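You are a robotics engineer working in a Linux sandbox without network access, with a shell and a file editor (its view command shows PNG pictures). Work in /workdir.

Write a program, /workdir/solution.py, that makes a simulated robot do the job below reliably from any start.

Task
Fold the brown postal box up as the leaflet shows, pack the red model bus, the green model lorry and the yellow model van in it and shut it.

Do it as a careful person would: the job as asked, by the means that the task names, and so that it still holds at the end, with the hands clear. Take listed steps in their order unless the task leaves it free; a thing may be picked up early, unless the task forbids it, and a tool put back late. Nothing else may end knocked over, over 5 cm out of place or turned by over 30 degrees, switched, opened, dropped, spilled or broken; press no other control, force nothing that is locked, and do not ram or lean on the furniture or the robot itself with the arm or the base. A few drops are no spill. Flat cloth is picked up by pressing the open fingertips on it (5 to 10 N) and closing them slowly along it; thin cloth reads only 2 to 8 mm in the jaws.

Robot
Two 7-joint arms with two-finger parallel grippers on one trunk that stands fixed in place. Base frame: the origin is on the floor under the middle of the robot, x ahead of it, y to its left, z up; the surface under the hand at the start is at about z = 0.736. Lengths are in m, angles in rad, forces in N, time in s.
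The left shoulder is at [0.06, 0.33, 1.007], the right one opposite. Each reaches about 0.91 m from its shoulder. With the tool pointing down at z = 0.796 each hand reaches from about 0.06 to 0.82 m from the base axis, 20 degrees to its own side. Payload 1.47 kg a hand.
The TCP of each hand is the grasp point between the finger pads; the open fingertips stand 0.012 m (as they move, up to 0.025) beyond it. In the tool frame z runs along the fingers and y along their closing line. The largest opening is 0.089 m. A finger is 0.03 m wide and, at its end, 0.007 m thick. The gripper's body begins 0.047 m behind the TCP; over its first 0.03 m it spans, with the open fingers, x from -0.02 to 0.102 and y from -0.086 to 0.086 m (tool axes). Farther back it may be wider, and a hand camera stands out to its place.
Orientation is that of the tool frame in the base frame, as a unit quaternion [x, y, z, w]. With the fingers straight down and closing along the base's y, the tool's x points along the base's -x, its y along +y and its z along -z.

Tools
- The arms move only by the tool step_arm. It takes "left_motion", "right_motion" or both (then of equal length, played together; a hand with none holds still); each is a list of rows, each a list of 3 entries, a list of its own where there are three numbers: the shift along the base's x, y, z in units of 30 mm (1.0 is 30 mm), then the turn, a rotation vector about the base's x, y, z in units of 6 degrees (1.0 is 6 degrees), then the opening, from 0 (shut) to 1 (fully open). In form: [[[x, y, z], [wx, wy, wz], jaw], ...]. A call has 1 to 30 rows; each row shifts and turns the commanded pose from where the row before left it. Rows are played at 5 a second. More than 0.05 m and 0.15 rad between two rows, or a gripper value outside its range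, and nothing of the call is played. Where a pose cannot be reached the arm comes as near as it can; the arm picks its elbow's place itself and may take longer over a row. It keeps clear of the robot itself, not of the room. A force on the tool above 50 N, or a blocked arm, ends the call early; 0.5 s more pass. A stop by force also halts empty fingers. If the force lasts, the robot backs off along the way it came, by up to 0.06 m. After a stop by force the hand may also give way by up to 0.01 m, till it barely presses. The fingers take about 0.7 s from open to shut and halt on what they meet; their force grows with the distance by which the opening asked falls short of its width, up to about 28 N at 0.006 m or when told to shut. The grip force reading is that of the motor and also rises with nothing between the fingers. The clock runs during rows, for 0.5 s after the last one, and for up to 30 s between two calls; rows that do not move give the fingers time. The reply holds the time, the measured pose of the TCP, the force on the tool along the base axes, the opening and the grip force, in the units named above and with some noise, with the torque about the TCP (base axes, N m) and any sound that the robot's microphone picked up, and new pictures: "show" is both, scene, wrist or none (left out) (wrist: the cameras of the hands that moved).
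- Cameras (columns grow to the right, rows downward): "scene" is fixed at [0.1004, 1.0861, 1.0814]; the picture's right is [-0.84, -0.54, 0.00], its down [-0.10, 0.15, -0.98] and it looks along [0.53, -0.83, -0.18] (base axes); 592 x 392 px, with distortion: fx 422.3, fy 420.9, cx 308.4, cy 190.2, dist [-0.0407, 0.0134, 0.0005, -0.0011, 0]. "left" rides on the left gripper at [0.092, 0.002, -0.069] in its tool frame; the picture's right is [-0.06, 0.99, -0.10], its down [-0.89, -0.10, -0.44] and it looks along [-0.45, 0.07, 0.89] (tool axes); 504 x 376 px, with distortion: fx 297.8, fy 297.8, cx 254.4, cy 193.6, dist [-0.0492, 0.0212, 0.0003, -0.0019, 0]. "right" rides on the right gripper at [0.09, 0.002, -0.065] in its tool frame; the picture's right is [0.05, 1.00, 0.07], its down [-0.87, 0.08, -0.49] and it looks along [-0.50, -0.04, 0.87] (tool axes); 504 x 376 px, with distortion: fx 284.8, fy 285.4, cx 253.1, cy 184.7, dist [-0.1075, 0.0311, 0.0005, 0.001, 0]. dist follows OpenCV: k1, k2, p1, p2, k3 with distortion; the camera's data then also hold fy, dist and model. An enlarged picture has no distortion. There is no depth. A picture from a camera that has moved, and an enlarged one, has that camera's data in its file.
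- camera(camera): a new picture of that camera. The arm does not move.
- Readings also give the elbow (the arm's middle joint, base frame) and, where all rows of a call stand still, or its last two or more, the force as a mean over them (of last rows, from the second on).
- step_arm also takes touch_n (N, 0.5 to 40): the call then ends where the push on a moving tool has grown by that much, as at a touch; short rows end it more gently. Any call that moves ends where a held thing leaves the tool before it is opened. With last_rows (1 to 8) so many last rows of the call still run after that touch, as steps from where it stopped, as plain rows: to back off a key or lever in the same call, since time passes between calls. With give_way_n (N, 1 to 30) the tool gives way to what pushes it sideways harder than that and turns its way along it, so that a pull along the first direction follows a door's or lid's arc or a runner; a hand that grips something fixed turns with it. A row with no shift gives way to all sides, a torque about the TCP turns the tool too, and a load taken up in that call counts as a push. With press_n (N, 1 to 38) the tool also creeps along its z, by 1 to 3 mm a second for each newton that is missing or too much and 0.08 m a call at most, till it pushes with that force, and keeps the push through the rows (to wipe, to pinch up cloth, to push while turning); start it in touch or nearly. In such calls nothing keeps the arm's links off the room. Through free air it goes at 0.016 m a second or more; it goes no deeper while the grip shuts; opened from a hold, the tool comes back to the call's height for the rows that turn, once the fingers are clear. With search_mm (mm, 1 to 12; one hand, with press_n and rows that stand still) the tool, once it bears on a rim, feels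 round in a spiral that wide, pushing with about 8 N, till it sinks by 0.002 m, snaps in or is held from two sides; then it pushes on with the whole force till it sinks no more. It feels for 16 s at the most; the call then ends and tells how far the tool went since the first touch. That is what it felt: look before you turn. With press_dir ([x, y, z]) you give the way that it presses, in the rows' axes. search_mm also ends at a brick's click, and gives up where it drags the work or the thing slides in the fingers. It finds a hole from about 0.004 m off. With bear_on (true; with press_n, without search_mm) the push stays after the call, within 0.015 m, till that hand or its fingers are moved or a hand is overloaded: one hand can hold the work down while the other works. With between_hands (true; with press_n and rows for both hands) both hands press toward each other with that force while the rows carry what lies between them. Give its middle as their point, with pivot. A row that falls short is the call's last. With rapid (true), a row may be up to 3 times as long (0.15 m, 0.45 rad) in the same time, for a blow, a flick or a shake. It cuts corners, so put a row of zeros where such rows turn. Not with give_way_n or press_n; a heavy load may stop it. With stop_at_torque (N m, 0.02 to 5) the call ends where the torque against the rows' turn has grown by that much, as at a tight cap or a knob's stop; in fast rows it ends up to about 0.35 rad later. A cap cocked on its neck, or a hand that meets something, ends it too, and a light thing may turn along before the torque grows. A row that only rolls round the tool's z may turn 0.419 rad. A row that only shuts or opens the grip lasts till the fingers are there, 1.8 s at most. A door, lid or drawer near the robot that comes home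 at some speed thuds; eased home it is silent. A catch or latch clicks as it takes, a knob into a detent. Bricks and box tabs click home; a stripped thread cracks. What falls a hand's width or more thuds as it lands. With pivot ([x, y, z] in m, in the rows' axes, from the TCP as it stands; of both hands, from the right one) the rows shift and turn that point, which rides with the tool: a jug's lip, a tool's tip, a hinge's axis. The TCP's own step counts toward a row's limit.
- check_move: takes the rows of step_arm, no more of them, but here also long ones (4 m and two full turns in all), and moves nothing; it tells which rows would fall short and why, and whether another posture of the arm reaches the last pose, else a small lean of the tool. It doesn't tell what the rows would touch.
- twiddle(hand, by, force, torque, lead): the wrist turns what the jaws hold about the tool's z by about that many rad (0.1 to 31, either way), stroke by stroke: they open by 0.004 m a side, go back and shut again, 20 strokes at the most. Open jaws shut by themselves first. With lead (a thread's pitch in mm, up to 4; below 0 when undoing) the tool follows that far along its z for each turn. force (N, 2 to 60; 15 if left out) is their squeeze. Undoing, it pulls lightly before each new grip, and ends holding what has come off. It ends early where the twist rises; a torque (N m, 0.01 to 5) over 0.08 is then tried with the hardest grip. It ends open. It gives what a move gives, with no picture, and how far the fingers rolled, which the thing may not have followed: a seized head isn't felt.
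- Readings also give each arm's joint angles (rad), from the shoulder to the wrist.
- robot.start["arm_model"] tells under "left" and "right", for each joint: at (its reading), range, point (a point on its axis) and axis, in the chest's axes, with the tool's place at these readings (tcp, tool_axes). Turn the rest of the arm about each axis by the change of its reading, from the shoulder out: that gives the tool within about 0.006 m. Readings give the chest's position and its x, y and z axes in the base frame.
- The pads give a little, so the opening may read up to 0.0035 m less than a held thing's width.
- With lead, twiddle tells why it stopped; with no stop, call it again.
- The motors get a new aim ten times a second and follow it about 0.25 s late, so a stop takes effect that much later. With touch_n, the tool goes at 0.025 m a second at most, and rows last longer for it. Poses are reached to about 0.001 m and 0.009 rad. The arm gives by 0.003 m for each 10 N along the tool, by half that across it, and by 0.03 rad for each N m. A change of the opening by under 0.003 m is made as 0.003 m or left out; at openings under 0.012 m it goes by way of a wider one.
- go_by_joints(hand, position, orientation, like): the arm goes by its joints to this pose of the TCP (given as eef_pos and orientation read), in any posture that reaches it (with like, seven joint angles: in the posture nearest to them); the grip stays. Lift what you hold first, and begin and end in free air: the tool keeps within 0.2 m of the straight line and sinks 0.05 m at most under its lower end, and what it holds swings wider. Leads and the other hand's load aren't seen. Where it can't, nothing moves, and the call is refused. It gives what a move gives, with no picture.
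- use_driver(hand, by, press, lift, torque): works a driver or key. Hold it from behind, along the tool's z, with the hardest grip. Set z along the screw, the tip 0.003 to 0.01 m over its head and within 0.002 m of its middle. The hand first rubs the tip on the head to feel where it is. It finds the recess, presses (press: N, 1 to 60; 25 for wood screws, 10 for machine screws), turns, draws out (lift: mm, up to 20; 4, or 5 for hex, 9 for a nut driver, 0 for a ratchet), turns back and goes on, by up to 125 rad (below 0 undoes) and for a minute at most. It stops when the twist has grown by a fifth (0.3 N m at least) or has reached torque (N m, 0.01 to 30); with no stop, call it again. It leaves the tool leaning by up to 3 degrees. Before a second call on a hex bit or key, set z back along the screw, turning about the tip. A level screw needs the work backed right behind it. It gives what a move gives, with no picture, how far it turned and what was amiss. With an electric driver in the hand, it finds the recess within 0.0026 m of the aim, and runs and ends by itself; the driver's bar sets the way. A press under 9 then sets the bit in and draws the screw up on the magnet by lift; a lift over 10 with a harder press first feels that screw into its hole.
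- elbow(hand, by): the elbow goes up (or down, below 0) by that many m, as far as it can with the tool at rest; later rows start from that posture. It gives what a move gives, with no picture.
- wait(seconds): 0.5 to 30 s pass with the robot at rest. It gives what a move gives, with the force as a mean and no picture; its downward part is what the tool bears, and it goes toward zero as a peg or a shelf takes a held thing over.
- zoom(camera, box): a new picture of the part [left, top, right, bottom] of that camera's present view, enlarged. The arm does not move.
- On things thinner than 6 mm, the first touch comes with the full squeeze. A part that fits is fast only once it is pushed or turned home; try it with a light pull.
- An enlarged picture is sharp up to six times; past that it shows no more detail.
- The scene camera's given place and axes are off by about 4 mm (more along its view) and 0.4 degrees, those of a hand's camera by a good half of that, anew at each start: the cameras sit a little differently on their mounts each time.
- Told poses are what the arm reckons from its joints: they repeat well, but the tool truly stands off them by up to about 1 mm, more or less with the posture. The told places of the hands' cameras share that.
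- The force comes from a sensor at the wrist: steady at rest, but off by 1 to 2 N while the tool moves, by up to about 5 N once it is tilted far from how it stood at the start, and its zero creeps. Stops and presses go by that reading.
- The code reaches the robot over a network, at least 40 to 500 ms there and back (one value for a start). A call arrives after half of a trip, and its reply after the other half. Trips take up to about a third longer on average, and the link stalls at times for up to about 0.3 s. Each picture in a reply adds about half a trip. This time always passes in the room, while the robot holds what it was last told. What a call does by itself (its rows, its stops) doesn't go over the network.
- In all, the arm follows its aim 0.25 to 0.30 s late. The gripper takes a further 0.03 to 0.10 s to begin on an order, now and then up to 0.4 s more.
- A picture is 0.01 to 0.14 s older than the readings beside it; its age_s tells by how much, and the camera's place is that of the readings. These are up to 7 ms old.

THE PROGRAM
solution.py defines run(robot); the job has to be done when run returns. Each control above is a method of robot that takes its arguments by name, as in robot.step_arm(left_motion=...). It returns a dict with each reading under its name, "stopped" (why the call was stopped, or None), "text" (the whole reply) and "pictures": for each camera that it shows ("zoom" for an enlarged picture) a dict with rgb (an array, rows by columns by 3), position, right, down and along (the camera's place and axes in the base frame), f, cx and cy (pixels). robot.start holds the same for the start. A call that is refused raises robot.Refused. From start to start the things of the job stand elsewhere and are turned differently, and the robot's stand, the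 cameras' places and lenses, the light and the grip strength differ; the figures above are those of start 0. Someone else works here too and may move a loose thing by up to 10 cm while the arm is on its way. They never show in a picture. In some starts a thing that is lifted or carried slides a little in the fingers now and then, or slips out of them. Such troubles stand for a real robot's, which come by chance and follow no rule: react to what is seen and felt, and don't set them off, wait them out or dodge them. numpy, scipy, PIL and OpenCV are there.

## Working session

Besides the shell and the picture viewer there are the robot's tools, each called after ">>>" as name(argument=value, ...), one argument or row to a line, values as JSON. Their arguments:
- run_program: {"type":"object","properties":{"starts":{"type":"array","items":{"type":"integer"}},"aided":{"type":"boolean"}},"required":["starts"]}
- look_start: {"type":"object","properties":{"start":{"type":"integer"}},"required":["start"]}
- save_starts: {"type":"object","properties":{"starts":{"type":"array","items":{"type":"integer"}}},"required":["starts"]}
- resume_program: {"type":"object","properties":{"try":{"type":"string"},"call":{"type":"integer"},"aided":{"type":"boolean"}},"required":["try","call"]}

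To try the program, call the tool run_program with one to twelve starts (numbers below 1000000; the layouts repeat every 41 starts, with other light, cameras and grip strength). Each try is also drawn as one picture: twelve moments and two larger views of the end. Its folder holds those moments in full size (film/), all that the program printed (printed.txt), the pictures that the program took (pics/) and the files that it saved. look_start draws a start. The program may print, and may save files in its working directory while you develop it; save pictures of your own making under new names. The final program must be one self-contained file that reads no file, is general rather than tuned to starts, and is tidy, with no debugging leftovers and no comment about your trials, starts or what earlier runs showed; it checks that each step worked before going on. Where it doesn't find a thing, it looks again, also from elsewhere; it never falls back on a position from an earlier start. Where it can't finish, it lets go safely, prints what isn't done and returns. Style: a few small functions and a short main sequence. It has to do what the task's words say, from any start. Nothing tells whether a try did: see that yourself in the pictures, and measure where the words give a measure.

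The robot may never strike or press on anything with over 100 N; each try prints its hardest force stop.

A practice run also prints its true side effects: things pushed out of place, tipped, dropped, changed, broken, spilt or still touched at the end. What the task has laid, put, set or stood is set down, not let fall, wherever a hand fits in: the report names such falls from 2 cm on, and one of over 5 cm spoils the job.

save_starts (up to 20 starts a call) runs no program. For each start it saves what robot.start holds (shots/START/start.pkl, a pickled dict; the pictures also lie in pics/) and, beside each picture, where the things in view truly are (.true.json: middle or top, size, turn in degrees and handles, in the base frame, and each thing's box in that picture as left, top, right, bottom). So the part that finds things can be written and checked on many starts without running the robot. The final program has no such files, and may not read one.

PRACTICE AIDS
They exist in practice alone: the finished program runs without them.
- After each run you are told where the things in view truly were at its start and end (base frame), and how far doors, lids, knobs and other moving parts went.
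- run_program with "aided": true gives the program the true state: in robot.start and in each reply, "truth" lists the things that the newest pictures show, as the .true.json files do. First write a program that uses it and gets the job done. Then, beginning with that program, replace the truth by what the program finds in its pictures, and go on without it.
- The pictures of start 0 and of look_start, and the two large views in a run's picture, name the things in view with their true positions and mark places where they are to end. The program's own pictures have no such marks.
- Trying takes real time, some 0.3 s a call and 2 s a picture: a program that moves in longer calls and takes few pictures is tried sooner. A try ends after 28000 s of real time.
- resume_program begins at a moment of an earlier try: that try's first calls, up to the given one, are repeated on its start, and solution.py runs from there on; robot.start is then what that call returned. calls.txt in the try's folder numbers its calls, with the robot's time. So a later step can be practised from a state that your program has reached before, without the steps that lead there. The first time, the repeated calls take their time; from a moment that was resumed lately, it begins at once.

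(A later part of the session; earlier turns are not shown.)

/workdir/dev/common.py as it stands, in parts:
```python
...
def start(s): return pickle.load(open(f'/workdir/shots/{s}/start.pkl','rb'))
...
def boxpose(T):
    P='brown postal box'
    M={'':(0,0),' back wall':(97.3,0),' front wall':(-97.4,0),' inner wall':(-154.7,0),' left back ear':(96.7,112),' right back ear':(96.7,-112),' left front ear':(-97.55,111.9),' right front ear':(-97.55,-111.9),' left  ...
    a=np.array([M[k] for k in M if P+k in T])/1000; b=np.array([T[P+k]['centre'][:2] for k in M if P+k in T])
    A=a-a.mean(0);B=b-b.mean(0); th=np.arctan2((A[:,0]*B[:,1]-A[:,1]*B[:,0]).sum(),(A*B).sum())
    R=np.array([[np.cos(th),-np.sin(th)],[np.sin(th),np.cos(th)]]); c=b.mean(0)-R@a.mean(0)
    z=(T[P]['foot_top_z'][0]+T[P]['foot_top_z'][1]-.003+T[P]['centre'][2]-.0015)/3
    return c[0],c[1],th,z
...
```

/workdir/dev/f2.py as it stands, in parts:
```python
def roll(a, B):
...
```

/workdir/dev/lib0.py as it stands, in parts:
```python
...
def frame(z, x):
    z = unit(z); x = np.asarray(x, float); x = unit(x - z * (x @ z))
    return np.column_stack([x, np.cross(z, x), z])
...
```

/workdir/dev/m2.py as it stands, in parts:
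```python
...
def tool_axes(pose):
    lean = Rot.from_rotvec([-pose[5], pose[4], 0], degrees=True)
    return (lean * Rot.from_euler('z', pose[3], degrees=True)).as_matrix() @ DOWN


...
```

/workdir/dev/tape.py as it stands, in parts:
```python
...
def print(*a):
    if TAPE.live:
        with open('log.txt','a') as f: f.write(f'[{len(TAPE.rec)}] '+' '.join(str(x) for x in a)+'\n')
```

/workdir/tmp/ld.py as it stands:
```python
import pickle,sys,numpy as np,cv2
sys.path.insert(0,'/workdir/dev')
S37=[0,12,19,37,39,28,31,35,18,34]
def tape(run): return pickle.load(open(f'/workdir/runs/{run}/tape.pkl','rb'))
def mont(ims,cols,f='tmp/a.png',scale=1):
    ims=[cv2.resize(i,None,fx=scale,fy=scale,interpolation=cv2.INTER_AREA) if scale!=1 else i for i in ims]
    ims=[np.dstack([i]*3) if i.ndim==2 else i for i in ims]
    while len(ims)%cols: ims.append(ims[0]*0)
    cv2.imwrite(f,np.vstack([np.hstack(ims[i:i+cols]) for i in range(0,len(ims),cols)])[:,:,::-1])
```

View /workdir/tmp/a.png

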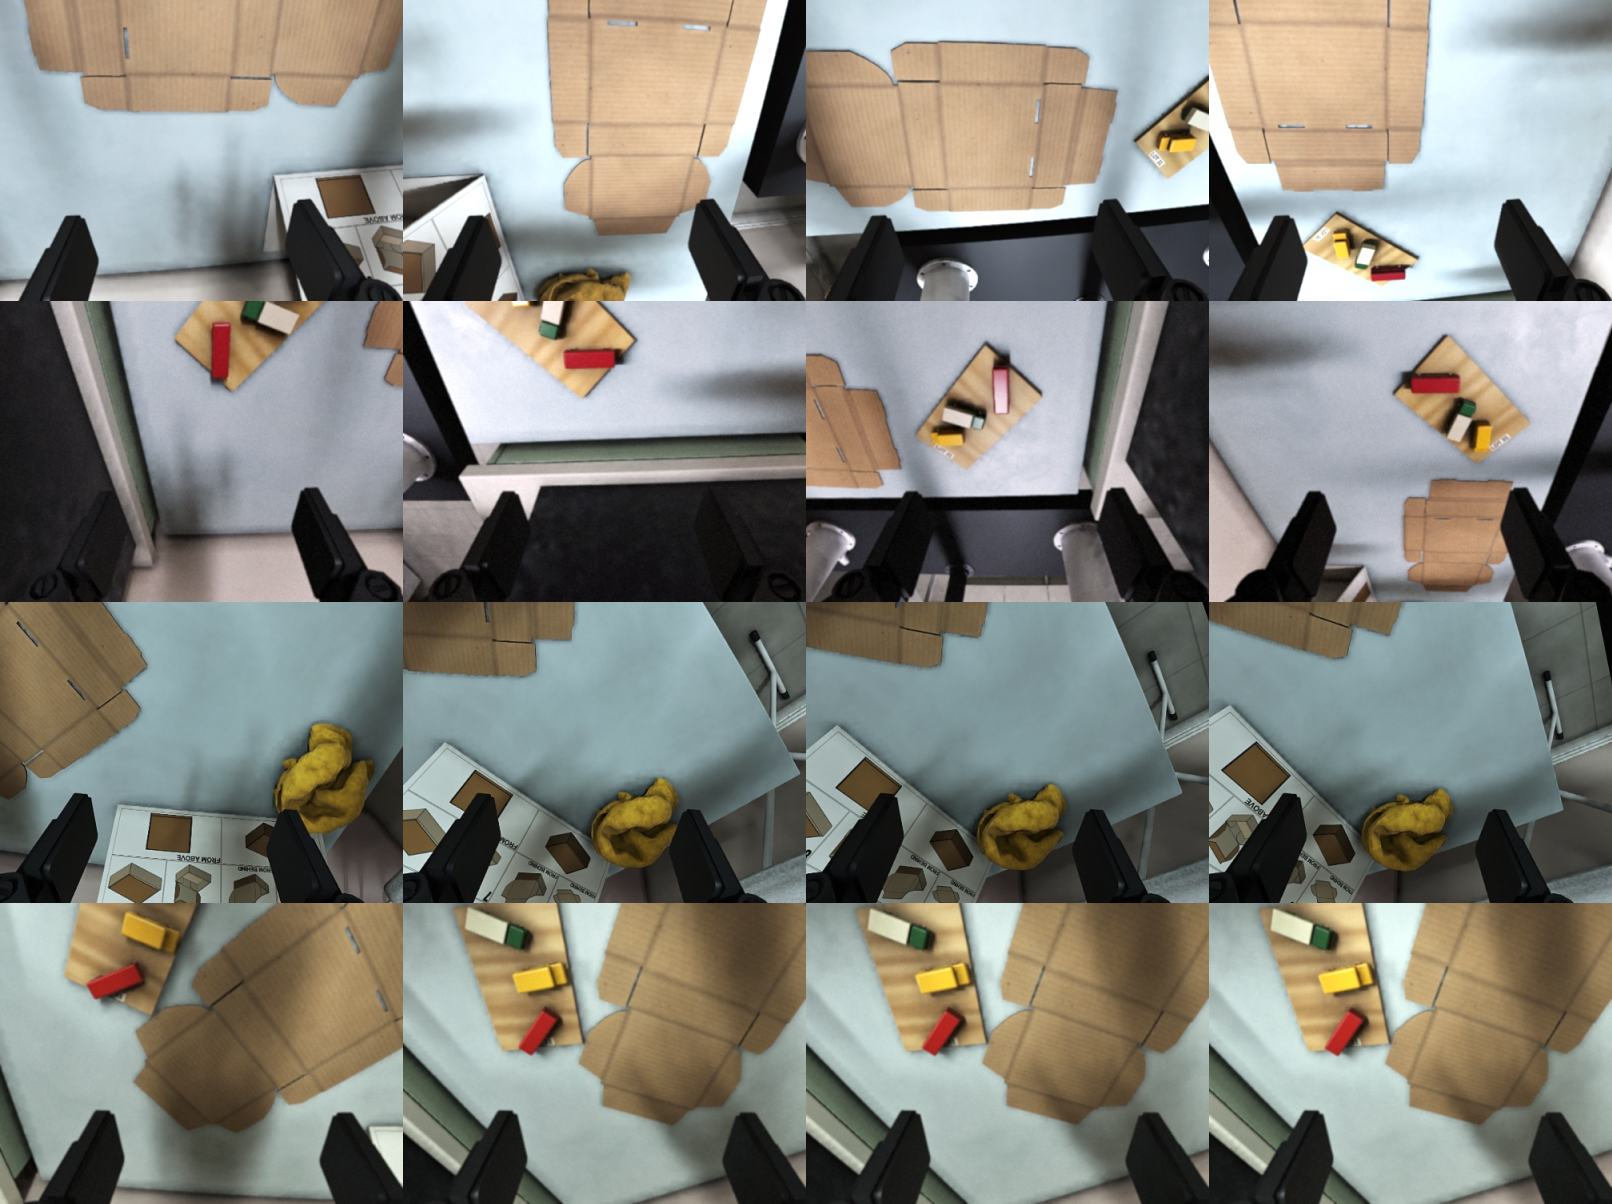

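View /workdir/tmp/b.png

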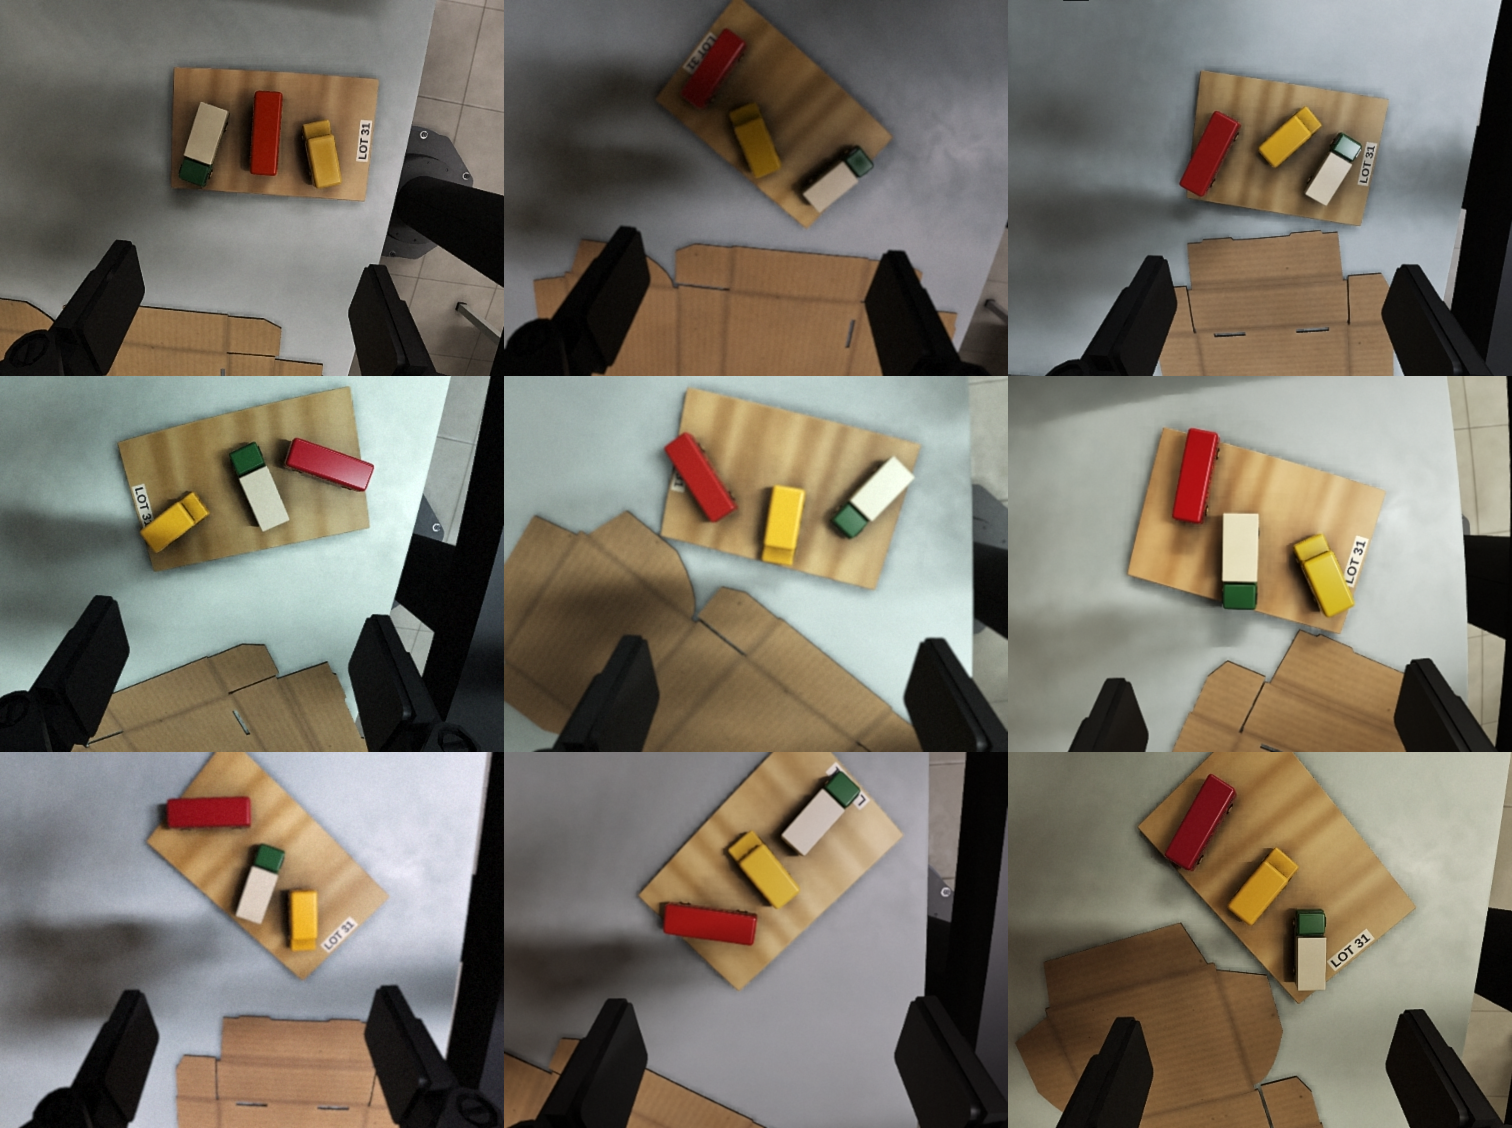

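```bash
cd /workdir && python3 - <<'E'
import sys; sys.path.insert(0,'tmp')
from ld import *
from common import *
f=lambda v:' '.join(f'{x:5.1f}' for x in v)
for s in range(40):
    S=start(s); print(s,f(S['left_joint angles']),'|',f(S['right_joint angles']),'|',np.round(S['left_eef_pos'][:2],2),np.round(S['right_eef_pos'][:2],2), S['left_orientation']==[0,1,0,0], S['right_orientation']==[0,1,0,0])
print([j['range'] for j in S['arm_model']['left']['joints']] if 'joints' in S['arm_model']['left'] else S['arm_model']['left'])
for s in (0,39):
  st,rec=tape(f'037_start{s}')
  for r in rec: print(f(r[2]['left_joint angles']),'|',f(r[2]['right_joint angles']))
E
```

```text
0   1.3  -0.5  -0.7   2.1  -0.3   1.4  -2.5 |   1.5  -0.6  -1.2   2.2  -0.6   1.3  -2.5 | [0.42 0.2 ] [ 0.47 -0.27] True True
1  -1.8  -1.4   0.8   2.0   1.0   2.1   2.2 |   0.5   0.0   0.1   2.0  -0.0   1.2  -2.5 | [0.43 0.32] [ 0.46 -0.06] False True
2   0.4  -0.1   0.1   2.0   0.0   1.2  -2.6 |   1.5  -0.6  -1.2   1.9  -0.6   1.5  -2.7 | [0.45 0.09] [ 0.5  -0.36] False False
3  -1.7   0.8   2.0   2.2  -0.8   1.4  -2.5 |   0.5   0.0   0.1   1.9  -0.0   1.3  -2.5 | [0.46 0.33] [ 0.46 -0.05] False True
4   0.8  -0.3  -0.1   2.0  -0.0   1.4  -2.5 |  -1.3   0.5   1.6   1.9  -0.6   1.3  -2.6 | [0.38 0.08] [ 0.54 -0.28] True False
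5   0.9  -0.3  -0.4   2.1  -0.1   1.3  -2.6 |  -1.3   0.5   1.7   1.9  -0.6   1.4  -2.6 | [0.43 0.17] [ 0.54 -0.29] False False
6   1.2  -0.6  -0.7   2.2  -0.4   1.4  -2.5 |   1.7  -0.5  -1.1   2.0  -0.4   1.3  -2.4 | [0.4  0.22] [ 0.46 -0.17] False True
7   1.3  -0.4  -0.7   2.1  -0.3   1.3  -2.5 |   0.8  -0.1  -0.3   2.0  -0.0   1.2  -2.6 | [0.43 0.17] [ 0.45 -0.12] True True
8   1.3  -0.4  -0.8   2.2  -0.3   1.3  -2.5 |   0.9  -0.4  -0.3   2.1  -0.1   1.4  -2.5 | [0.42 0.19] [ 0.37 -0.12] True True
9   0.7  -0.2  -0.2   2.1  -0.0   1.3  -2.7 |   1.2  -0.3  -0.7   2.1  -0.2   1.2  -2.6 | [0.44 0.14] [ 0.43 -0.16] True False
10   0.8  -0.4  -0.2   2.1  -0.1   1.4  -2.5 |   1.4  -0.6  -1.0   2.2  -0.5   1.3  -2.6 | [0.37 0.13] [ 0.46 -0.28] True False
11   0.6  -0.2   0.1   1.9   0.0   1.4  -2.5 |   1.1  -0.6  -0.6   2.1  -0.3   1.5  -2.5 | [0.39 0.06] [ 0.4  -0.23] False False
12   0.9  -0.2  -0.4   2.1  -0.1   1.3  -2.6 |   1.5  -0.3  -1.1   2.1  -0.3   1.2  -2.7 | [0.44 0.16] [ 0.49 -0.22] True True
13   1.3  -0.4  -0.7   2.0  -0.3   1.4  -2.5 |   1.1  -0.5  -0.6   2.1  -0.3   1.5  -2.5 | [0.43 0.18] [ 0.41 -0.22] True False
14   1.3  -0.4  -0.8   2.1  -0.3   1.3  -2.5 |   1.6  -0.7  -0.9   2.0  -0.5   1.6  -2.3 | [0.43 0.18] [ 0.42 -0.2 ] True False
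15   0.6  -0.1  -0.1   2.0  -0.0   1.2  -2.6 |   1.6  -0.7  -1.1   2.2  -0.6   1.4  -2.4 | [0.45 0.11] [ 0.45 -0.23] False True
16   1.2  -0.6  -0.7   2.2  -0.4   1.4  -2.5 |   1.0  -0.4  -0.3   2.1  -0.1   1.4  -2.4 | [0.41 0.22] [ 0.37 -0.13] False True
17   1.3  -0.4  -0.8   2.2  -0.3   1.3  -2.5 |   1.1  -0.3  -0.6   2.1  -0.2   1.4  -2.6 | [0.42 0.19] [ 0.43 -0.17] False True
18   0.2  -0.0   0.0   2.0   0.0   1.2  -2.9 |   1.1  -0.2  -0.6   2.1  -0.1   1.2  -2.6 | [0.5 0.2] [ 0.44 -0.14] False False
19   1.3  -0.7  -0.8   2.2  -0.4   1.5  -2.4 |   0.8  -0.3  -0.1   2.0  -0.0   1.3  -2.5 | [0.4  0.23] [ 0.38 -0.09] True False
20   0.4  -0.0   0.1   1.9   0.0   1.2  -2.6 |   1.4  -0.6  -1.3   2.1  -0.6   1.3  -2.8 | [0.46 0.08] [ 0.5  -0.38] False True
21   1.3  -0.4  -0.7   2.1  -0.3   1.3  -2.5 |   1.0  -0.2  -0.4   2.0  -0.1   1.3  -2.6 | [0.42 0.19] [ 0.44 -0.13] False False
22   1.4  -0.6  -0.8   2.0  -0.4   1.5  -2.4 |   1.2  -0.3  -0.7   2.2  -0.2   1.2  -2.6 | [0.42 0.2 ] [ 0.43 -0.16] True True
23   0.2   0.0   0.3   1.9  -0.0   1.2  -2.7 |   1.5  -0.7  -1.1   2.2  -0.6   1.4  -2.5 | [0.5  0.12] [ 0.47 -0.28] True False
24   1.4  -0.6  -0.8   2.1  -0.4   1.5  -2.4 |   1.2  -0.3  -0.7   2.2  -0.2   1.2  -2.6 | [0.41 0.21] [ 0.43 -0.18] False False
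25   0.9  -0.2  -0.4   2.0  -0.1   1.3  -2.6 |   1.3  -0.8  -0.9   2.3  -0.6   1.4  -2.6 | [0.44 0.15] [ 0.42 -0.33] False False
26   1.0  -0.4  -0.3   2.1  -0.1   1.4  -2.4 |   1.1  -0.7  -0.6   2.2  -0.4   1.6  -2.5 | [0.37 0.12] [ 0.38 -0.27] False False
27   0.8  -0.5  -0.4   2.2  -0.2   1.4  -2.7 |   0.5  -0.1  -0.0   1.9  -0.0   1.3  -2.6 | [0.39 0.24] [ 0.45 -0.1 ] False True
28   1.3  -0.3  -0.9   2.1  -0.3   1.2  -2.6 |   1.1  -0.5  -0.7   2.2  -0.3   1.3  -2.5 | [0.46 0.2 ] [ 0.41 -0.21] False True
29   1.9  -1.1  -1.0   2.0  -0.9   1.8  -2.2 |   0.9  -0.2  -0.4   2.0  -0.1   1.3  -2.6 | [0.45 0.26] [ 0.44 -0.13] True False
30   1.2  -0.6  -0.7   2.1  -0.4   1.6  -2.5 |   0.8  -0.2  -0.3   2.1  -0.1   1.2  -2.6 | [0.39 0.25] [ 0.44 -0.13] False True
31   1.2  -0.5  -0.7   2.2  -0.3   1.3  -2.5 |   1.1  -0.2  -0.6   2.1  -0.1   1.2  -2.6 | [0.42 0.2 ] [ 0.44 -0.14] False True
32   1.5  -0.8  -1.1   2.1  -0.7   1.4  -2.4 |   0.9  -0.3  -0.3   2.0  -0.1   1.4  -2.4 | [0.45 0.28] [ 0.38 -0.1 ] False False
33   0.5   0.1   0.2   1.8  -0.0   1.2  -2.5 |  -1.1  -0.4   0.7   2.0   0.3   1.4   2.7 | [0.46 0.04] [ 0.44 -0.39] False True
34   0.4  -0.0   0.1   2.0   0.0   1.1  -2.6 |   1.5  -0.7  -1.2   2.0  -0.6   1.5  -2.7 | [0.45 0.08] [ 0.49 -0.35] True False
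35   0.8  -0.2  -0.3   2.1  -0.1   1.2  -2.6 |   1.4  -0.8  -0.9   2.2  -0.6   1.5  -2.4 | [0.44 0.14] [ 0.42 -0.28] False True
36   0.9  -0.3  -0.6   2.2  -0.2   1.2  -2.8 |   1.6  -0.6  -0.9   2.0  -0.5   1.5  -2.3 | [0.46 0.24] [ 0.42 -0.18] False True
37   1.4  -0.6  -0.8   2.0  -0.4   1.6  -2.4 |   1.1  -0.4  -0.6   2.1  -0.2   1.4  -2.6 | [0.41 0.21] [ 0.43 -0.18] True True
38   0.6  -0.2   0.1   1.9   0.0   1.4  -2.4 |   0.9  -0.9  -0.5   2.7  -0.4   1.3  -2.4 | [0.39 0.05] [ 0.3  -0.25] False False
39   0.5   0.1   0.2   1.7  -0.0   1.3  -2.4 |  -1.0  -0.6   0.7   2.2   0.3   1.4   2.7 | [0.46 0.01] [ 0.42 -0.38] True True
{'at': [0.47298, 0.13107, 0.2166, 1.73049, -0.02932, 1.28282, -2.44556], 'range': [[-3.05433, 3.05433], [-2.02458, 2.05949], [-3.05433, 3.05433], [-0.05236, 3.15905], [-3.05433, 3.05433], [-1.65806, 3.10669], [-3.05433, 3.05433]], 'point': [[0.06, 0.33, 0.0], [0.06, 0.33, 0.0], [0.0941, 0.3126, 0.2905], [0.1342, 0.2794, 0.2838], [0.4045, 0.0564, 0.2609], [0.4045, 0.0564, 0.2609], [0.4629, 0.0077, 0.164]], 'axis': [[0.0, 0.0, -1.0], [0.4555, 0.8902, 0.0], [-0.1163, 0.0595, -0.9914], [0.6345, 0.7724, -0.0281], [-0.7359, 0.6148, 0.2836], [0.6412, 0.7674, 0.0], [-0.0003, 0.0002, 1.0]], 'slides': [False, False, False, False, False, False, False], 'tcp': [0.4629, 0.0077, 0.0142], 'tool_axes': [[-1.0, 0.0, -0.0003], [0.0, 1.0, -0.0002], [0.0003, -0.0002, -1.0]]}
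  1.3  -0.3  -0.9   2.0  -0.2   1.3  -2.7 |   1.8  -0.5  -1.2   2.0  -0.4   1.4  -2.4
  1.0  -0.2  -0.7   2.0  -0.1   1.3  -1.2 |   1.5  -0.2  -1.0   2.0  -0.2   1.3  -1.1
  0.9  -0.2  -0.6   2.0  -0.1   1.3   0.3 |   1.2  -0.2  -0.8   2.0  -0.1   1.3   0.4
  0.7  -0.2  -0.4   2.0  -0.1   1.3   1.9 |   1.1  -0.1  -0.7   2.0  -0.1   1.3   2.0
  0.6  -0.6  -0.5   2.3  -0.3   1.3   1.8 |   1.2   0.4  -0.7   1.8  -0.1   1.2   2.1
  0.3  -0.2   0.0   2.0   0.0   1.3  -2.9 |  -1.3  -0.7   1.2   1.9   0.6   1.5   3.0
  0.2  -0.2   0.0   2.0   0.0   1.3  -2.2 |  -2.0  -1.7   0.7   1.8   1.5   2.5   3.1
  0.2  -0.2   0.0   2.0   0.0   1.3  -2.1 |  -2.1  -1.8   0.6   1.8   1.6   2.6   3.1
  0.2  -0.2   0.1   2.0   0.0   1.3  -2.0 |  -2.1  -1.8   0.6   1.8   1.6   2.6   3.1
  2.4  -1.9  -0.4   2.1  -1.3   2.7  -3.1 |  -1.4  -1.7   1.1   2.2   1.1   1.9   1.2
```

```bash
cd /workdir; mkdir -p src && cat > src/a_head.py <<'E'
"""Folds the postal box, packs the three models in it and shuts it.

Lengths are in mm and angles in degrees. The box's frame lies on the table under the middle of its
floor, with X toward the lid and Y to the left. A hand's pose is [x, y, z, yaw, lean x, lean y, gap]:
the point between its fingertips, its turn, the way its wrist leans, and its opening.
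"""
import re

import cv2
import numpy as np
from scipy import ndimage
from scipy.optimize import least_squares
from scipy.spatial.transform import Rotation

SIDE = {'left': 1, 'right': -1}
OTHER = {'left': 'right', 'right': 'left'}
FULL_GAP = 88.8


class Failed(Exception):
    """A step did not work."""


def require(condition, message):
    if not condition:
        raise Failed(message)


def cos_sin(angle):
    return np.cos(np.radians(angle)), np.sin(np.radians(angle))


def turned(xy, angle):
    """Plane vectors turned about the vertical; vectors and angles broadcast."""
    (c, s), (x, y) = cos_sin(angle), np.moveaxis(np.asarray(xy, float), -1, 0)
    return np.stack([c * x - s * y, s * x + c * y], -1)


E
cat > src/c_box.py <<'E'
# ---------------------------------------------------------------- the box

def strip(x0, half0, x1, half1):
    return [(x0, -half0), (x0, half0), (x1, half1), (x1, -half1)]


def box_pattern():
    """For each panel: the panel it hangs on, its crease's point nearest the origin, its flat outline."""
    panels = {
        'floor': (None, None, strip(-71.5, 86.5, 71.5, 86.5)),
        'front wall': ('floor', (-71.5, 0), strip(-71.5, 88, -122.5, 88)),
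        'wall top': ('front wall', (-122.5, 0), strip(-122.5, 88, -129.5, 83.5)),
        'inner wall': ('wall top', (-129.5, 0), strip(-129.5, 83.5, -177, 80.5)),
        'back wall': ('floor', (71.5, 0), strip(71.5, 86.5, 122.6, 86.5)),
        'lid': ('back wall', (122.6, 0), strip(122.6, 83, 255.7, 83)),
        'flap': ('lid', (255.7, 0), strip(255.7, 77, 298, 65.5)),
    }
    side = np.array([(-68.2, 86.5), (-68.2, 137), (68.2, 137), (68.2, 86.5)])
    ear = np.array([(68.2, 89.5), (68.2, 135.3), (107, 135.3), (127, 125.5), (127, 89.5)])
    wing = np.array([(129.5, 82), (136, 95), (148, 107), (165, 119), (177, 124.5), (233, 124.5), (248, 82)])
    for name, s in SIDE.items():
        panels[f'{name} side'] = ('floor', (0, s * 86.5), side * (1, s))
        panels[f'{name} front ear'] = (f'{name} side', (-68.2, 0), ear * (-1, s))
        panels[f'{name} back ear'] = (f'{name} side', (68.2, 0), ear * (1, s))
        panels[f'{name} wing'] = ('lid', (0, s * 82), wing * (1, s))
    return panels


PANELS = box_pattern()


class Frame(dict):
    """A place on the table: x, y, z and yaw."""

    def point(self, local):
        local = np.asarray(local, float)
        return np.concatenate([turned(local[..., :2], self['yaw']), local[..., 2:]], -1) + [self[k] for k in 'xyz']

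    def pose(self, local, yaw=0, lean=(0, 0), gap=0, pad=None):
        """A hand's pose. With pad, the fingertip on that side is at the point, not the middle of the gap."""
        pose = np.array([*self.point(local), yaw + self['yaw'], *turned(lean, self['yaw']), gap])
        if pad is not None:
            across = tool_axes(pose)[:, 1]
            pose[:3] -= across * gap / 2 * np.sign(across[:2] @ turned(pad, self['yaw']))
        return pose


class Box(Frame):
    """The box's place and, under each panel's name, the angle of its crease."""

    def folded(self, name, points):
        """Where points of the flat panel (z = 0 in the middle of the card) are now, in the base frame."""
        while PANELS[name][0]:
            hinge = np.array([*PANELS[name][1], 0.])
            axis = np.cross(hinge, [0, 0, 1]) / np.linalg.norm(hinge)
            points = Rotation.from_rotvec(axis * self[name], degrees=True).apply(points - hinge) + hinge
            name = PANELS[name][0]
        return self.point(points + [0, 0, 1.5])

    def face(self, name, eye):
        """The flat outline of the panel's face that is turned to the eye."""
        origin, above = self.folded(name, np.array([[0., 0, 0], [0, 0, 1]]))
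        return np.insert(np.array(PANELS[name][2], float), 2, np.copysign(1.5, (eye - origin) @ (above - origin)), 1)

    def faces(self, eye):
        return [self.folded(name, self.face(name, eye)) for name in PANELS]


E
cat > src/d_see.py <<'E'
# ---------------------------------------------------------------- seeing

CELL = 4
MAP = np.stack(np.meshgrid(np.arange(100, 960, CELL), np.arange(-560, 720, CELL), indexing='ij'), -1)


def filled(shape, polygons):
    mask = np.zeros(shape[:2], np.uint8)
    for polygon in polygons:
        cv2.fillPoly(mask, [np.round(np.clip(polygon, -4000, 4000) * 8).astype(np.int32)], 1, shift=3)
    return mask


def sample(image, pixels, outside=0.):
    pixels = np.asarray(pixels, np.float32)
    return cv2.remap(image.astype(np.float32), pixels[..., 0], pixels[..., 1], cv2.INTER_LINEAR, borderValue=[outside] * 3)


class Picture:
    """A hand camera's picture. card is +1 where it is brown, -1 where it is not and 0 where it is black."""

    def __init__(self, hand, data):
        self.hand, self.data = hand, data
        self.eye = np.array(data['position']) * 1000
        self.axes = np.array([data['right'], data['down'], data['along']])
        self.rgb = cv2.GaussianBlur(np.asarray(data['rgb'], np.float32), (0, 0), .8)
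        red, blue = self.rgb[..., 0], self.rgb[..., 2]
        self.warmth = (red - blue) / (red + blue + 10)
        self.card = np.clip((self.warmth - .14) / .05, -1, 1) * (self.rgb.max(2) > 36)

    def project(self, points, mount=np.zeros(6)):
        """Pixels of base-frame points; mount is the camera's shift and turn from its told place."""
        seen = ((points - self.eye) @ self.axes.T - mount[:3]) @ Rotation.from_rotvec(mount[3:], degrees=True).as_matrix()
        x, y = np.moveaxis(seen[..., :2] / np.maximum(seen[..., 2:], 5), -1, 0)
        k1, k2, p1, p2 = self.data.get('dist', np.zeros(4))[:4]
        r2 = np.minimum(x * x + y * y, 2)
        gain = 1 + k1 * r2 + k2 * r2 ** 2 + 2 * (p1 * y + p2 * x) * (r2 < 2)
        return np.stack([self.data['cx'] + self.data['f'] * (x * gain + p2 * r2),
                         self.data['cy'] + self.data.get('fy', self.data['f']) * (y * gain + p1 * r2)], -1)

    def from_above(self, image, z, grid=MAP, mount=np.zeros(6)):
        return sample(image, self.project(np.insert(grid.astype(float), 2, z, -1), mount))


def search_box(box, pictures, yaws):
    """Puts the box where its silhouette best covers the brown in the pictures."""
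    maps = [np.pad(p.from_above(p.card, box['z']), 80) for p in pictures]
    here, best = np.array([box['x'], box['y']]), (-np.inf,)
    for yaw in yaws:
        score = 0
        for picture, brown in zip(pictures, maps):
            eye = picture.eye
            shadows = [eye[:2] + (f[:, :2] - eye[:2]) * (eye[2] - box['z']) / (eye[2] - f[:, 2:])
                       for f in Box(box, yaw=yaw).faces(eye)]
            inside = filled((161, 161), [(s - here)[:, ::-1] / CELL + 80 for s in shadows]).astype(np.float32)
            score = score + cv2.matchTemplate(brown, 2 * inside - cv2.dilate(inside, np.ones((11, 11))), cv2.TM_CCORR)
        best = max(best, (score.max(), *MAP[np.unravel_index(score.argmax(), score.shape)], yaw))
    box['x'], box['y'], box['yaw'] = best[1:]


def match_outline(box, picture, mount, reach):
    """Points of the box's silhouette and, across it, where the card is seen to end; also how many were sought."""
    mask = filled(picture.card.shape, [picture.project(f, mount) for f in box.faces(picture.eye)])
    steps = np.arange(-reach - 3, reach + 3.1, .5)
    matches, sought = [], 0
    for name in PANELS:
        corners = box.face(name, picture.eye)
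        runs = [np.linspace(a, b, int(np.linalg.norm(b - a) / 5) + 2) for a, b in zip(corners, np.roll(corners, -1, 0))]
        ends = np.stack([np.vstack([r[:-1] for r in runs]), np.vstack([r[1:] for r in runs])])
        a, b = (picture.project(box.folded(name, e), mount) for e in ends)
        at, normal = (a + b) / 2, turned(b - a, 90) / (np.linalg.norm(b - a, axis=1, keepdims=True) + 1e-9)
        behind, ahead = sample(mask, [at - 2.5 * normal, at + 2.5 * normal], np.nan)
        normal *= np.where(behind > ahead, 1, -1)[:, None]
        lines = at[:, None] + steps[:, None] * normal[:, None]
        rgb, warmth = sample(picture.rgb, lines, np.nan), sample(picture.warmth, lines)
        free = (abs(behind - ahead) > .9) & (sample(mask, lines[:, steps > 3]).max(1) < .5)
        free &= (rgb[:, [0, -1]].max(2).min(1) > 36) & np.isfinite(rgb).all((1, 2))
        fall = -ndimage.gaussian_filter1d(np.nan_to_num(rgb[..., 0] - rgb[..., 2]), 1.5, order=1)
        peak, row = fall[:, 6:-6].argmax(1) + 6, np.arange(len(at))
        found = free & (warmth[row, peak - 6] - warmth[row, peak + 6] > .1)
        sought += free.sum()
        if found.any():
            matches.append((picture, name, ends.mean(0)[found], lines[row, peak][found], normal[found]))
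    return matches, sought


def fit_box(box, mounts, pictures, loose, mount_play=0):
    """Fits the entries of box named in loose (name: how far off it may be) to the card's outline.

    With mount_play the cameras' mounts are fitted too. Returns the share of the outline that agrees.
    """
    first = np.array([box[k] for k in loose] + [v for h in SIDE for v in mounts[h] if mount_play], float)
    spread = np.array(list(loose.values()) + ([3, 3, 3, .3, .3, .3] * 2 if mount_play else []), float)

    def misses(change):
        values = first + change * spread
        box.update(zip(loose, values))
        mounts.update(zip(SIDE, values[len(loose):].reshape(-1, 6)))
        return np.concatenate([((p.project(box.folded(name, points), mounts[p.hand]) - seen) * normal).sum(1)
                               for p, name, points, seen, normal in matches] + [2 * change])

    change = np.zeros(len(first))
    for reach in (12, 6, 4):
        found = [match_outline(box, p, mounts[p.hand], reach) for p in pictures]
        matches = [m for f in found for m in f[0]]
        change = least_squares(misses, change, loss='cauchy', f_scale=reach / 5, max_nfev=8).x
    return (abs(misses(change)[:-len(change)]) < 2).sum() / max(sum(f[1] for f in found), 40)


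E
cat > tmp/t1.py <<'E'
import sys,time; sys.path.insert(0,'tmp')
from ld import *
from common import boxpose
exec(''.join(open(f'src/{f}.py').read() for f in ('a_head','c_box','d_see')))
out={}
for s in S37:
    st,rec=tape(f'037_start{s}')
    T={t['name']:t for r in [st]+[r[2] for r in rec] for t in r['truth']}
    x,y,th,z=boxpose(T)
    pics=[Picture(h,r[2]['pictures'][h]) for r in rec[:4] for h in SIDE]
    box=Box(dict.fromkeys(PANELS,0),x=480,y=100,z=741,yaw=0); mounts={h:np.zeros(6) for h in SIDE}
    t0=time.time(); search_box(box,pics,range(-180,180,4)); t1=time.time()
    e=lambda: np.round([box['x']-x*1e3,box['y']-y*1e3,box['z']-z*1e3,box['yaw']-np.degrees(th)],1)
    e0=e()
    q=fit_box(box,mounts,pics,dict(x=20,y=20,z=20,yaw=5)); e1=e(); t2=time.time()
    box['z']=z*1e3
    q2=fit_box(box,mounts,pics,dict(x=20,y=20,yaw=5),1)
    print(s,e0,e1,round(q,2),e(),round(q2,2),np.round(mounts['left'],1),np.round(mounts['right'],1),round(t1-t0,1),round(t2-t1,1),round(time.time()-t2,1))
    out[s]=(dict(box),mounts)
pickle.dump(out,open('tmp/fits.pkl','wb'))
E
python3 tmp/t1.py
```

```text
0 [-3.9 -2.2  4.8 -1.6] [-1.5 -1.4 -3.7 -0.3] 0.88 [-2.1 -0.6  0.  -0.1] 0.96 [-0.1  1.7  0.3 -0.   0.2 -0.1] [ 0.2  1.5 -3.5 -0.2  0.2 -0.3] 2.5 1.0 2.0
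12 [ 0.2  2.9 -4.2  0.7] [-2.   1.6 -1.3  0.3] 0.75 [-1.2  0.2  0.  -0. ] 0.95 [-1.3  0.4  2.  -0.3 -0.1  0.2] [-1.  -0.1 -0.6  0.1  0.1 -0. ] 2.4 1.1 1.9
19 [-0.8  1.5  0.8 -0.5] [-1.  -1.8  1.7  0. ] 0.87 [ 0.5 -1.2  0.   0.1] 0.97 [ 1.3 -0.6  5.1 -0.1 -0.2  0. ] [-2.3 -0.1  0.1  0.3 -0.1  0.2] 2.4 0.9 2.2
37 [-0.7  0.7 -6.2 -1.3] [-0.6 -0.1 -0.1 -0.1] 0.91 [-0.5 -0.3  0.  -0.1] 0.98 [ 0.8  0.9  1.1 -0.  -0.1 -0. ] [-1.1  1.1 -3.5  0.4  0.1  0.3] 2.4 0.9 1.6
39 [ 1.6  1.9 -3.8 -0.5] [ 1.3  0.3 -3.   0.1] 0.91 [-0.4  1.5  0.  -0. ] 0.98 [-3.4  0.4 -0.5 -0.  -0.   0.2] [-1.   1.1 -4.   0.3  0.1  0.2] 2.4 0.8 1.7
28 [ 0.8 -3.2  7.8  1.7] [-0.6 -0.1 -0.9  0.2] 0.85 [-0.4  0.   0.  -0. ] 0.98 [ 0.6  1.2 -0.2 -0.1 -0.3  0. ] [-1.4 -0.4 -2.7  0.2  0.   0.1] 2.4 1.1 2.2
31 [ 0.9  2.4 -7.8  1.6] [ 1.5 -2.3  1.5  0. ] 0.79 [ 2.  -1.7  0.  -0.1] 0.98 [-0.2 -1.4 -1.7  0.1 -0.1 -0.1] [-0.4 -1.   2.2 -0.1 -0.1  0.2] 2.5 1.0 2.0
35 [4.6 0.3 4.8 1.6] [ 2.3 -0.4  2.6  0. ] 0.72 [0.6 0.1 0.  0.1] 0.98 [-2.6  1.   3.1  0.1  0.1 -0.3] [ 1.   2.2 -1.1  0.5  0.2 -0.2] 2.4 1.1 2.0
18 [-2.  -1.5  4.2 -0.3] [-3.4  2.  -2.6  0.2] 0.55 [-0.4  0.7  0.  -0.1] 0.97 [ 1.4  3.6  7.3 -0.2  0.   0. ] [-0.3 -0.6 -5.7  0.  -0.2  0.3] 2.5 1.1 2.1
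34 [ 3.3 -2.8  7.8  1.6] [-0.6 -1.2  1.7 -0.2] 0.84 [-0.1 -0.5  0.  -0.1] 0.98 [ 1.7 -1.7  3.1 -0.1 -0.   0.2] [ 0.  -0.4 -3.8  0.1 -0.2  0. ] 2.5 1.1 2.3
```

```bash
cd /workdir && cat > tmp/t2.py <<'E'
import sys,time; sys.path.insert(0,'tmp')
from ld import *
from common import boxpose
exec(''.join(open(f'src/{f}.py').read() for f in ('a_head','c_box','d_see')))
F=pickle.load(open('tmp/fits.pkl','rb'))
r=1/3.2
G=np.stack(np.meshgrid(np.arange(-190,310,r),np.arange(150,-150,-r)),-1)
acc=0;w=0
for s in S37:
    st,rec=tape(f'037_start{s}'); box=Box(F[s][0]); m=F[s][1]
    for p in [Picture(h,r_[2]['pictures'][h]) for r_ in rec[:4] for h in SIDE]:
        P=box.point(np.insert(G,2,3,-1)); im=sample(np.asarray(p.data['rgb'],np.float32),p.project(P,m[p.hand]))
        k=(im.max(2)>40)*(300/np.linalg.norm(P-p.eye,axis=2))**6
        acc=acc+im*k[...,None]; w=w+k
im=np.clip(acc/w[...,None]*1.3,0,255).astype(np.uint8)
for n in PANELS:
    o=np.array(PANELS[n][2]); cv2.polylines(im,[np.round(np.c_[(o[:,0]+190)/r,(150-o[:,1])/r]).astype(np.int32)],True,(0,0,255),1)
mont([im],1)
E
python3 tmp/t2.py
```

```text
(no output)
```

View /workdir/tmp/a.png

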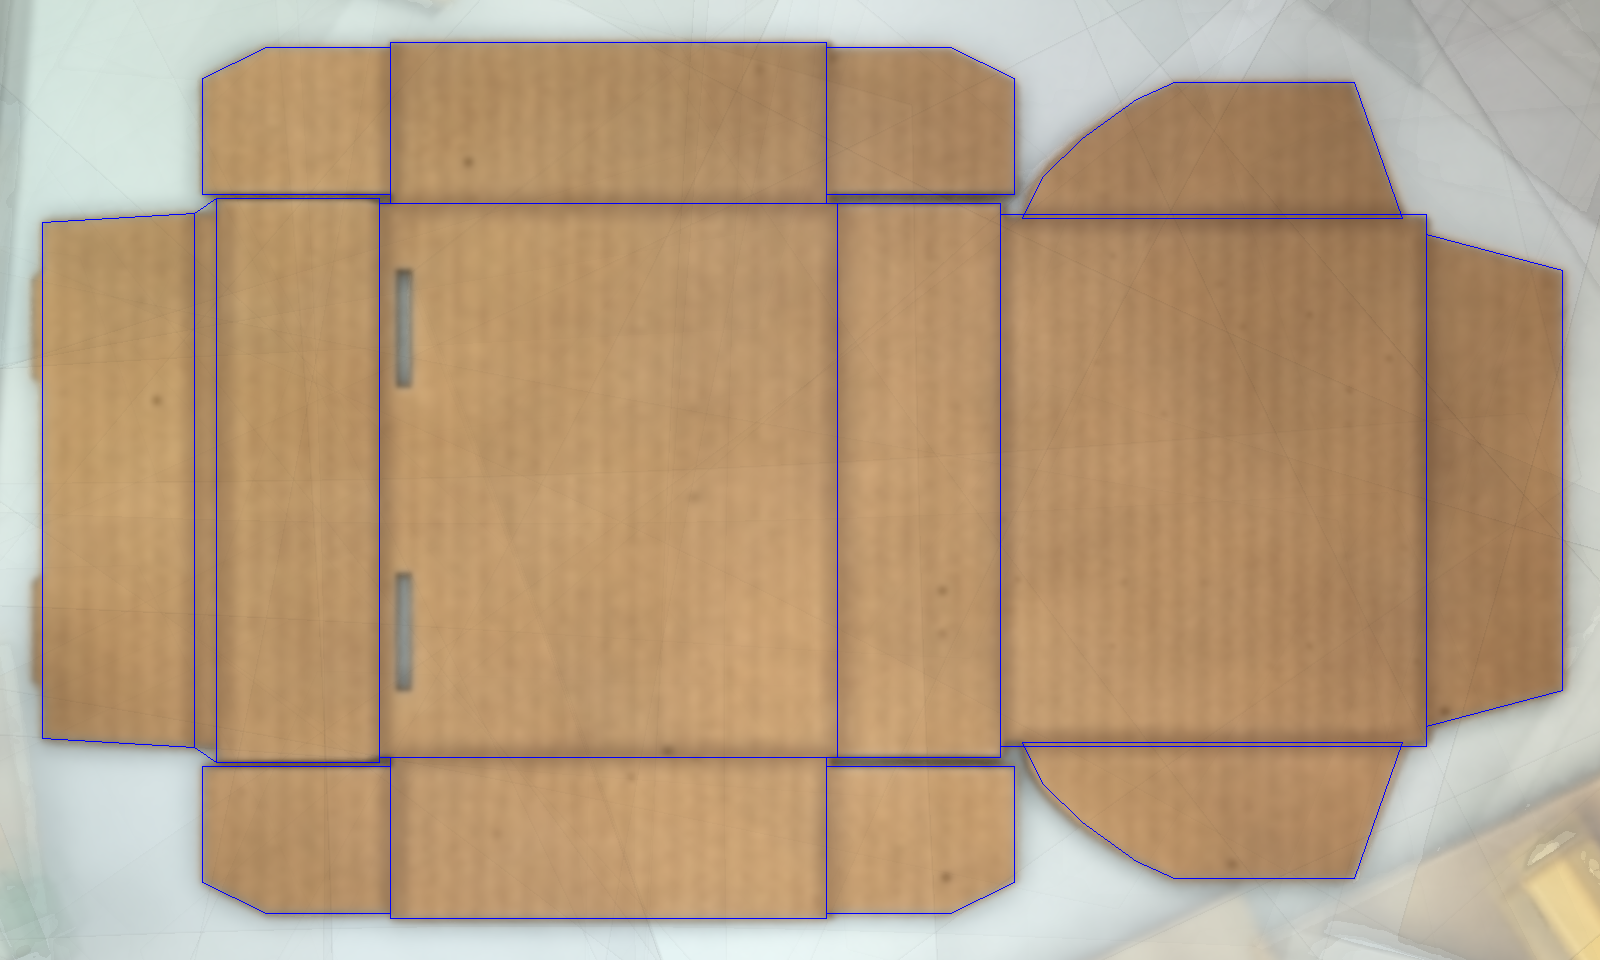

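```bash
cd /workdir && python3 - <<'E'
s=open('src/c_box.py').read()
s=s.replace("""        'inner wall': ('wall top', (-129.5, 0), strip(-129.5, 83.5, -177, 80.5)),""","""        'inner wall': ('wall top', (-129.5, 0), both_ways((-129.5, 83.5), (-177, 80.5), (-177, 65), (-180, 63), (-180, 31), (-177, 29))),""")
import re
s=re.sub(r'strip\((-?[\d.]+), ([\d.]+), (-?[\d.]+), ([\d.]+)\)',r'both_ways((\1, \2), (\3, \4))',s)
s=s.replace("""def strip(x0, half0, x1, half1):
    return [(x0, -half0), (x0, half0), (x1, half1), (x1, -half1)]
""",'''def both_ways(*left_half):
    return [*left_half, *((x, -y) for x, y in reversed(left_half))]
''').replace("(129.5, 82), (136, 95), (148, 107), (165, 119)","(129, 82), (135, 95), (147, 107), (164.5, 119)")
open('src/c_box.py','w').write(s)
E
cat > src/e_map.py <<'E'
def map_table(box, pictures):
    """The table's front edge as (x at y = 0, slope), and the points of whatever else stands on the table."""
    marks, steps, views = [], [], []
    for hand in SIDE:
        own = [p for p in pictures if p.hand == hand]
        fingers = ndimage.binary_dilation(np.max([p.rgb.max(2) for p in own], 0) < 60, iterations=8)
        for p in own:
            view = ndimage.binary_erosion(p.from_above(~fingers, box['z']) > .99, iterations=2)
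            shade = p.from_above(np.log(cv2.GaussianBlur(p.rgb, (0, 0), 1) + 20), box['z'])
            slope = [abs(ndimage.gaussian_filter(shade, (.7, .7, 0), order)).max(2) for order in ((1, 0, 0), (0, 1, 0))]
            sharp = np.hypot(*slope) - ndimage.grey_opening(np.hypot(*slope), 5)
            marks.append(view & ((sharp > .04) | (p.from_above(p.warmth, box['z']) > .22)))
            steps.append(view * np.minimum(sharp / .03, 1) * (slope[0] > 2 * slope[1]))
            views.append(view)
    blank = filled(MAP.shape, [(f[:, :2] - MAP[0, 0])[:, ::-1] / CELL for f in box.faces(pictures[0].eye)])
    count = np.sum(views, 0)
    lines = np.array([(x, slope) for x in range(130, 460, 2) for slope in np.arange(-.2, .2, .005)])
    y = np.arange(-320, 480, CELL)
    cells = np.stack(np.broadcast_arrays(y, lines[:, :1] + lines[:, 1:] * y), -1)
    edge = lines[sample(np.sum(steps, 0) / (count + 1), (cells - MAP[0, 0, ::-1]) / CELL).sum(1).argmax()]
    taken = (2 * np.sum(marks, 0) > count) | (count == 0)
    taken &= ~ndimage.binary_dilation(blank, iterations=3) & (MAP[..., 0] > edge[0] + edge[1] * MAP[..., 1] + 14)
    return edge, MAP[taken]


E
cat > tmp/t3.py <<'E'
import sys,time; sys.path.insert(0,'tmp')
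from ld import *
exec(''.join(open(f'src/{f}.py').read() for f in ('a_head','c_box','d_see','e_map')))
F=pickle.load(open('tmp/fits.pkl','rb')); ims=[]; out={}
for s in S37:
    st,rec=tape(f'037_start{s}'); box=Box(F[s][0])
    pics=[Picture(h,r_[2]['pictures'][h]) for r_ in rec[:4] for h in SIDE]
    t0=time.time(); edge,pts=map_table(box,pics); print(s,edge.round(3),len(pts),round(time.time()-t0,1))
    A=np.array([p.from_above(p.rgb,box['z']) for p in pics]); A[A.max(3)<45]=np.nan
    import warnings; warnings.simplefilter('ignore')
    im=np.nan_to_num(np.nanmedian(A,0)).astype(np.uint8); out[s]=(edge,pts,im.copy())
    c=(pts-MAP[0,0])//CELL; im[c[:,0],c[:,1]]=im[c[:,0],c[:,1]]//2+[127,0,0]
    y=MAP[0,:,1]; im[np.clip(((edge[0]+edge[1]*y-100)/CELL).astype(int),0,None),np.arange(len(y))]=[0,255,0]
    ims.append(im[::-1,::-1])
pickle.dump(out,open('tmp/maps.pkl','wb'))
mont(ims,4,scale=1.25)
E
python3 tmp/t3.py
```

```text
0 [3.8e+02 7.5e-02] 9219 0.3
12 [3.64e+02 9.00e-02] 9307 0.3
19 [2.08e+02 4.00e-02] 11928 0.3
37 [172.   0.] 12657 0.3
39 [2.84e+02 8.00e-02] 14976 0.3
28 [156.   0.] 13044 0.3
31 [216.   0.] 11176 0.3
35 [ 2.06e+02 -5.50e-02] 14228 0.3
18 [2.66e+02 6.00e-02] 13035 0.2
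34 [ 2.8e+02 -1.1e-01] 11740 0.3
```

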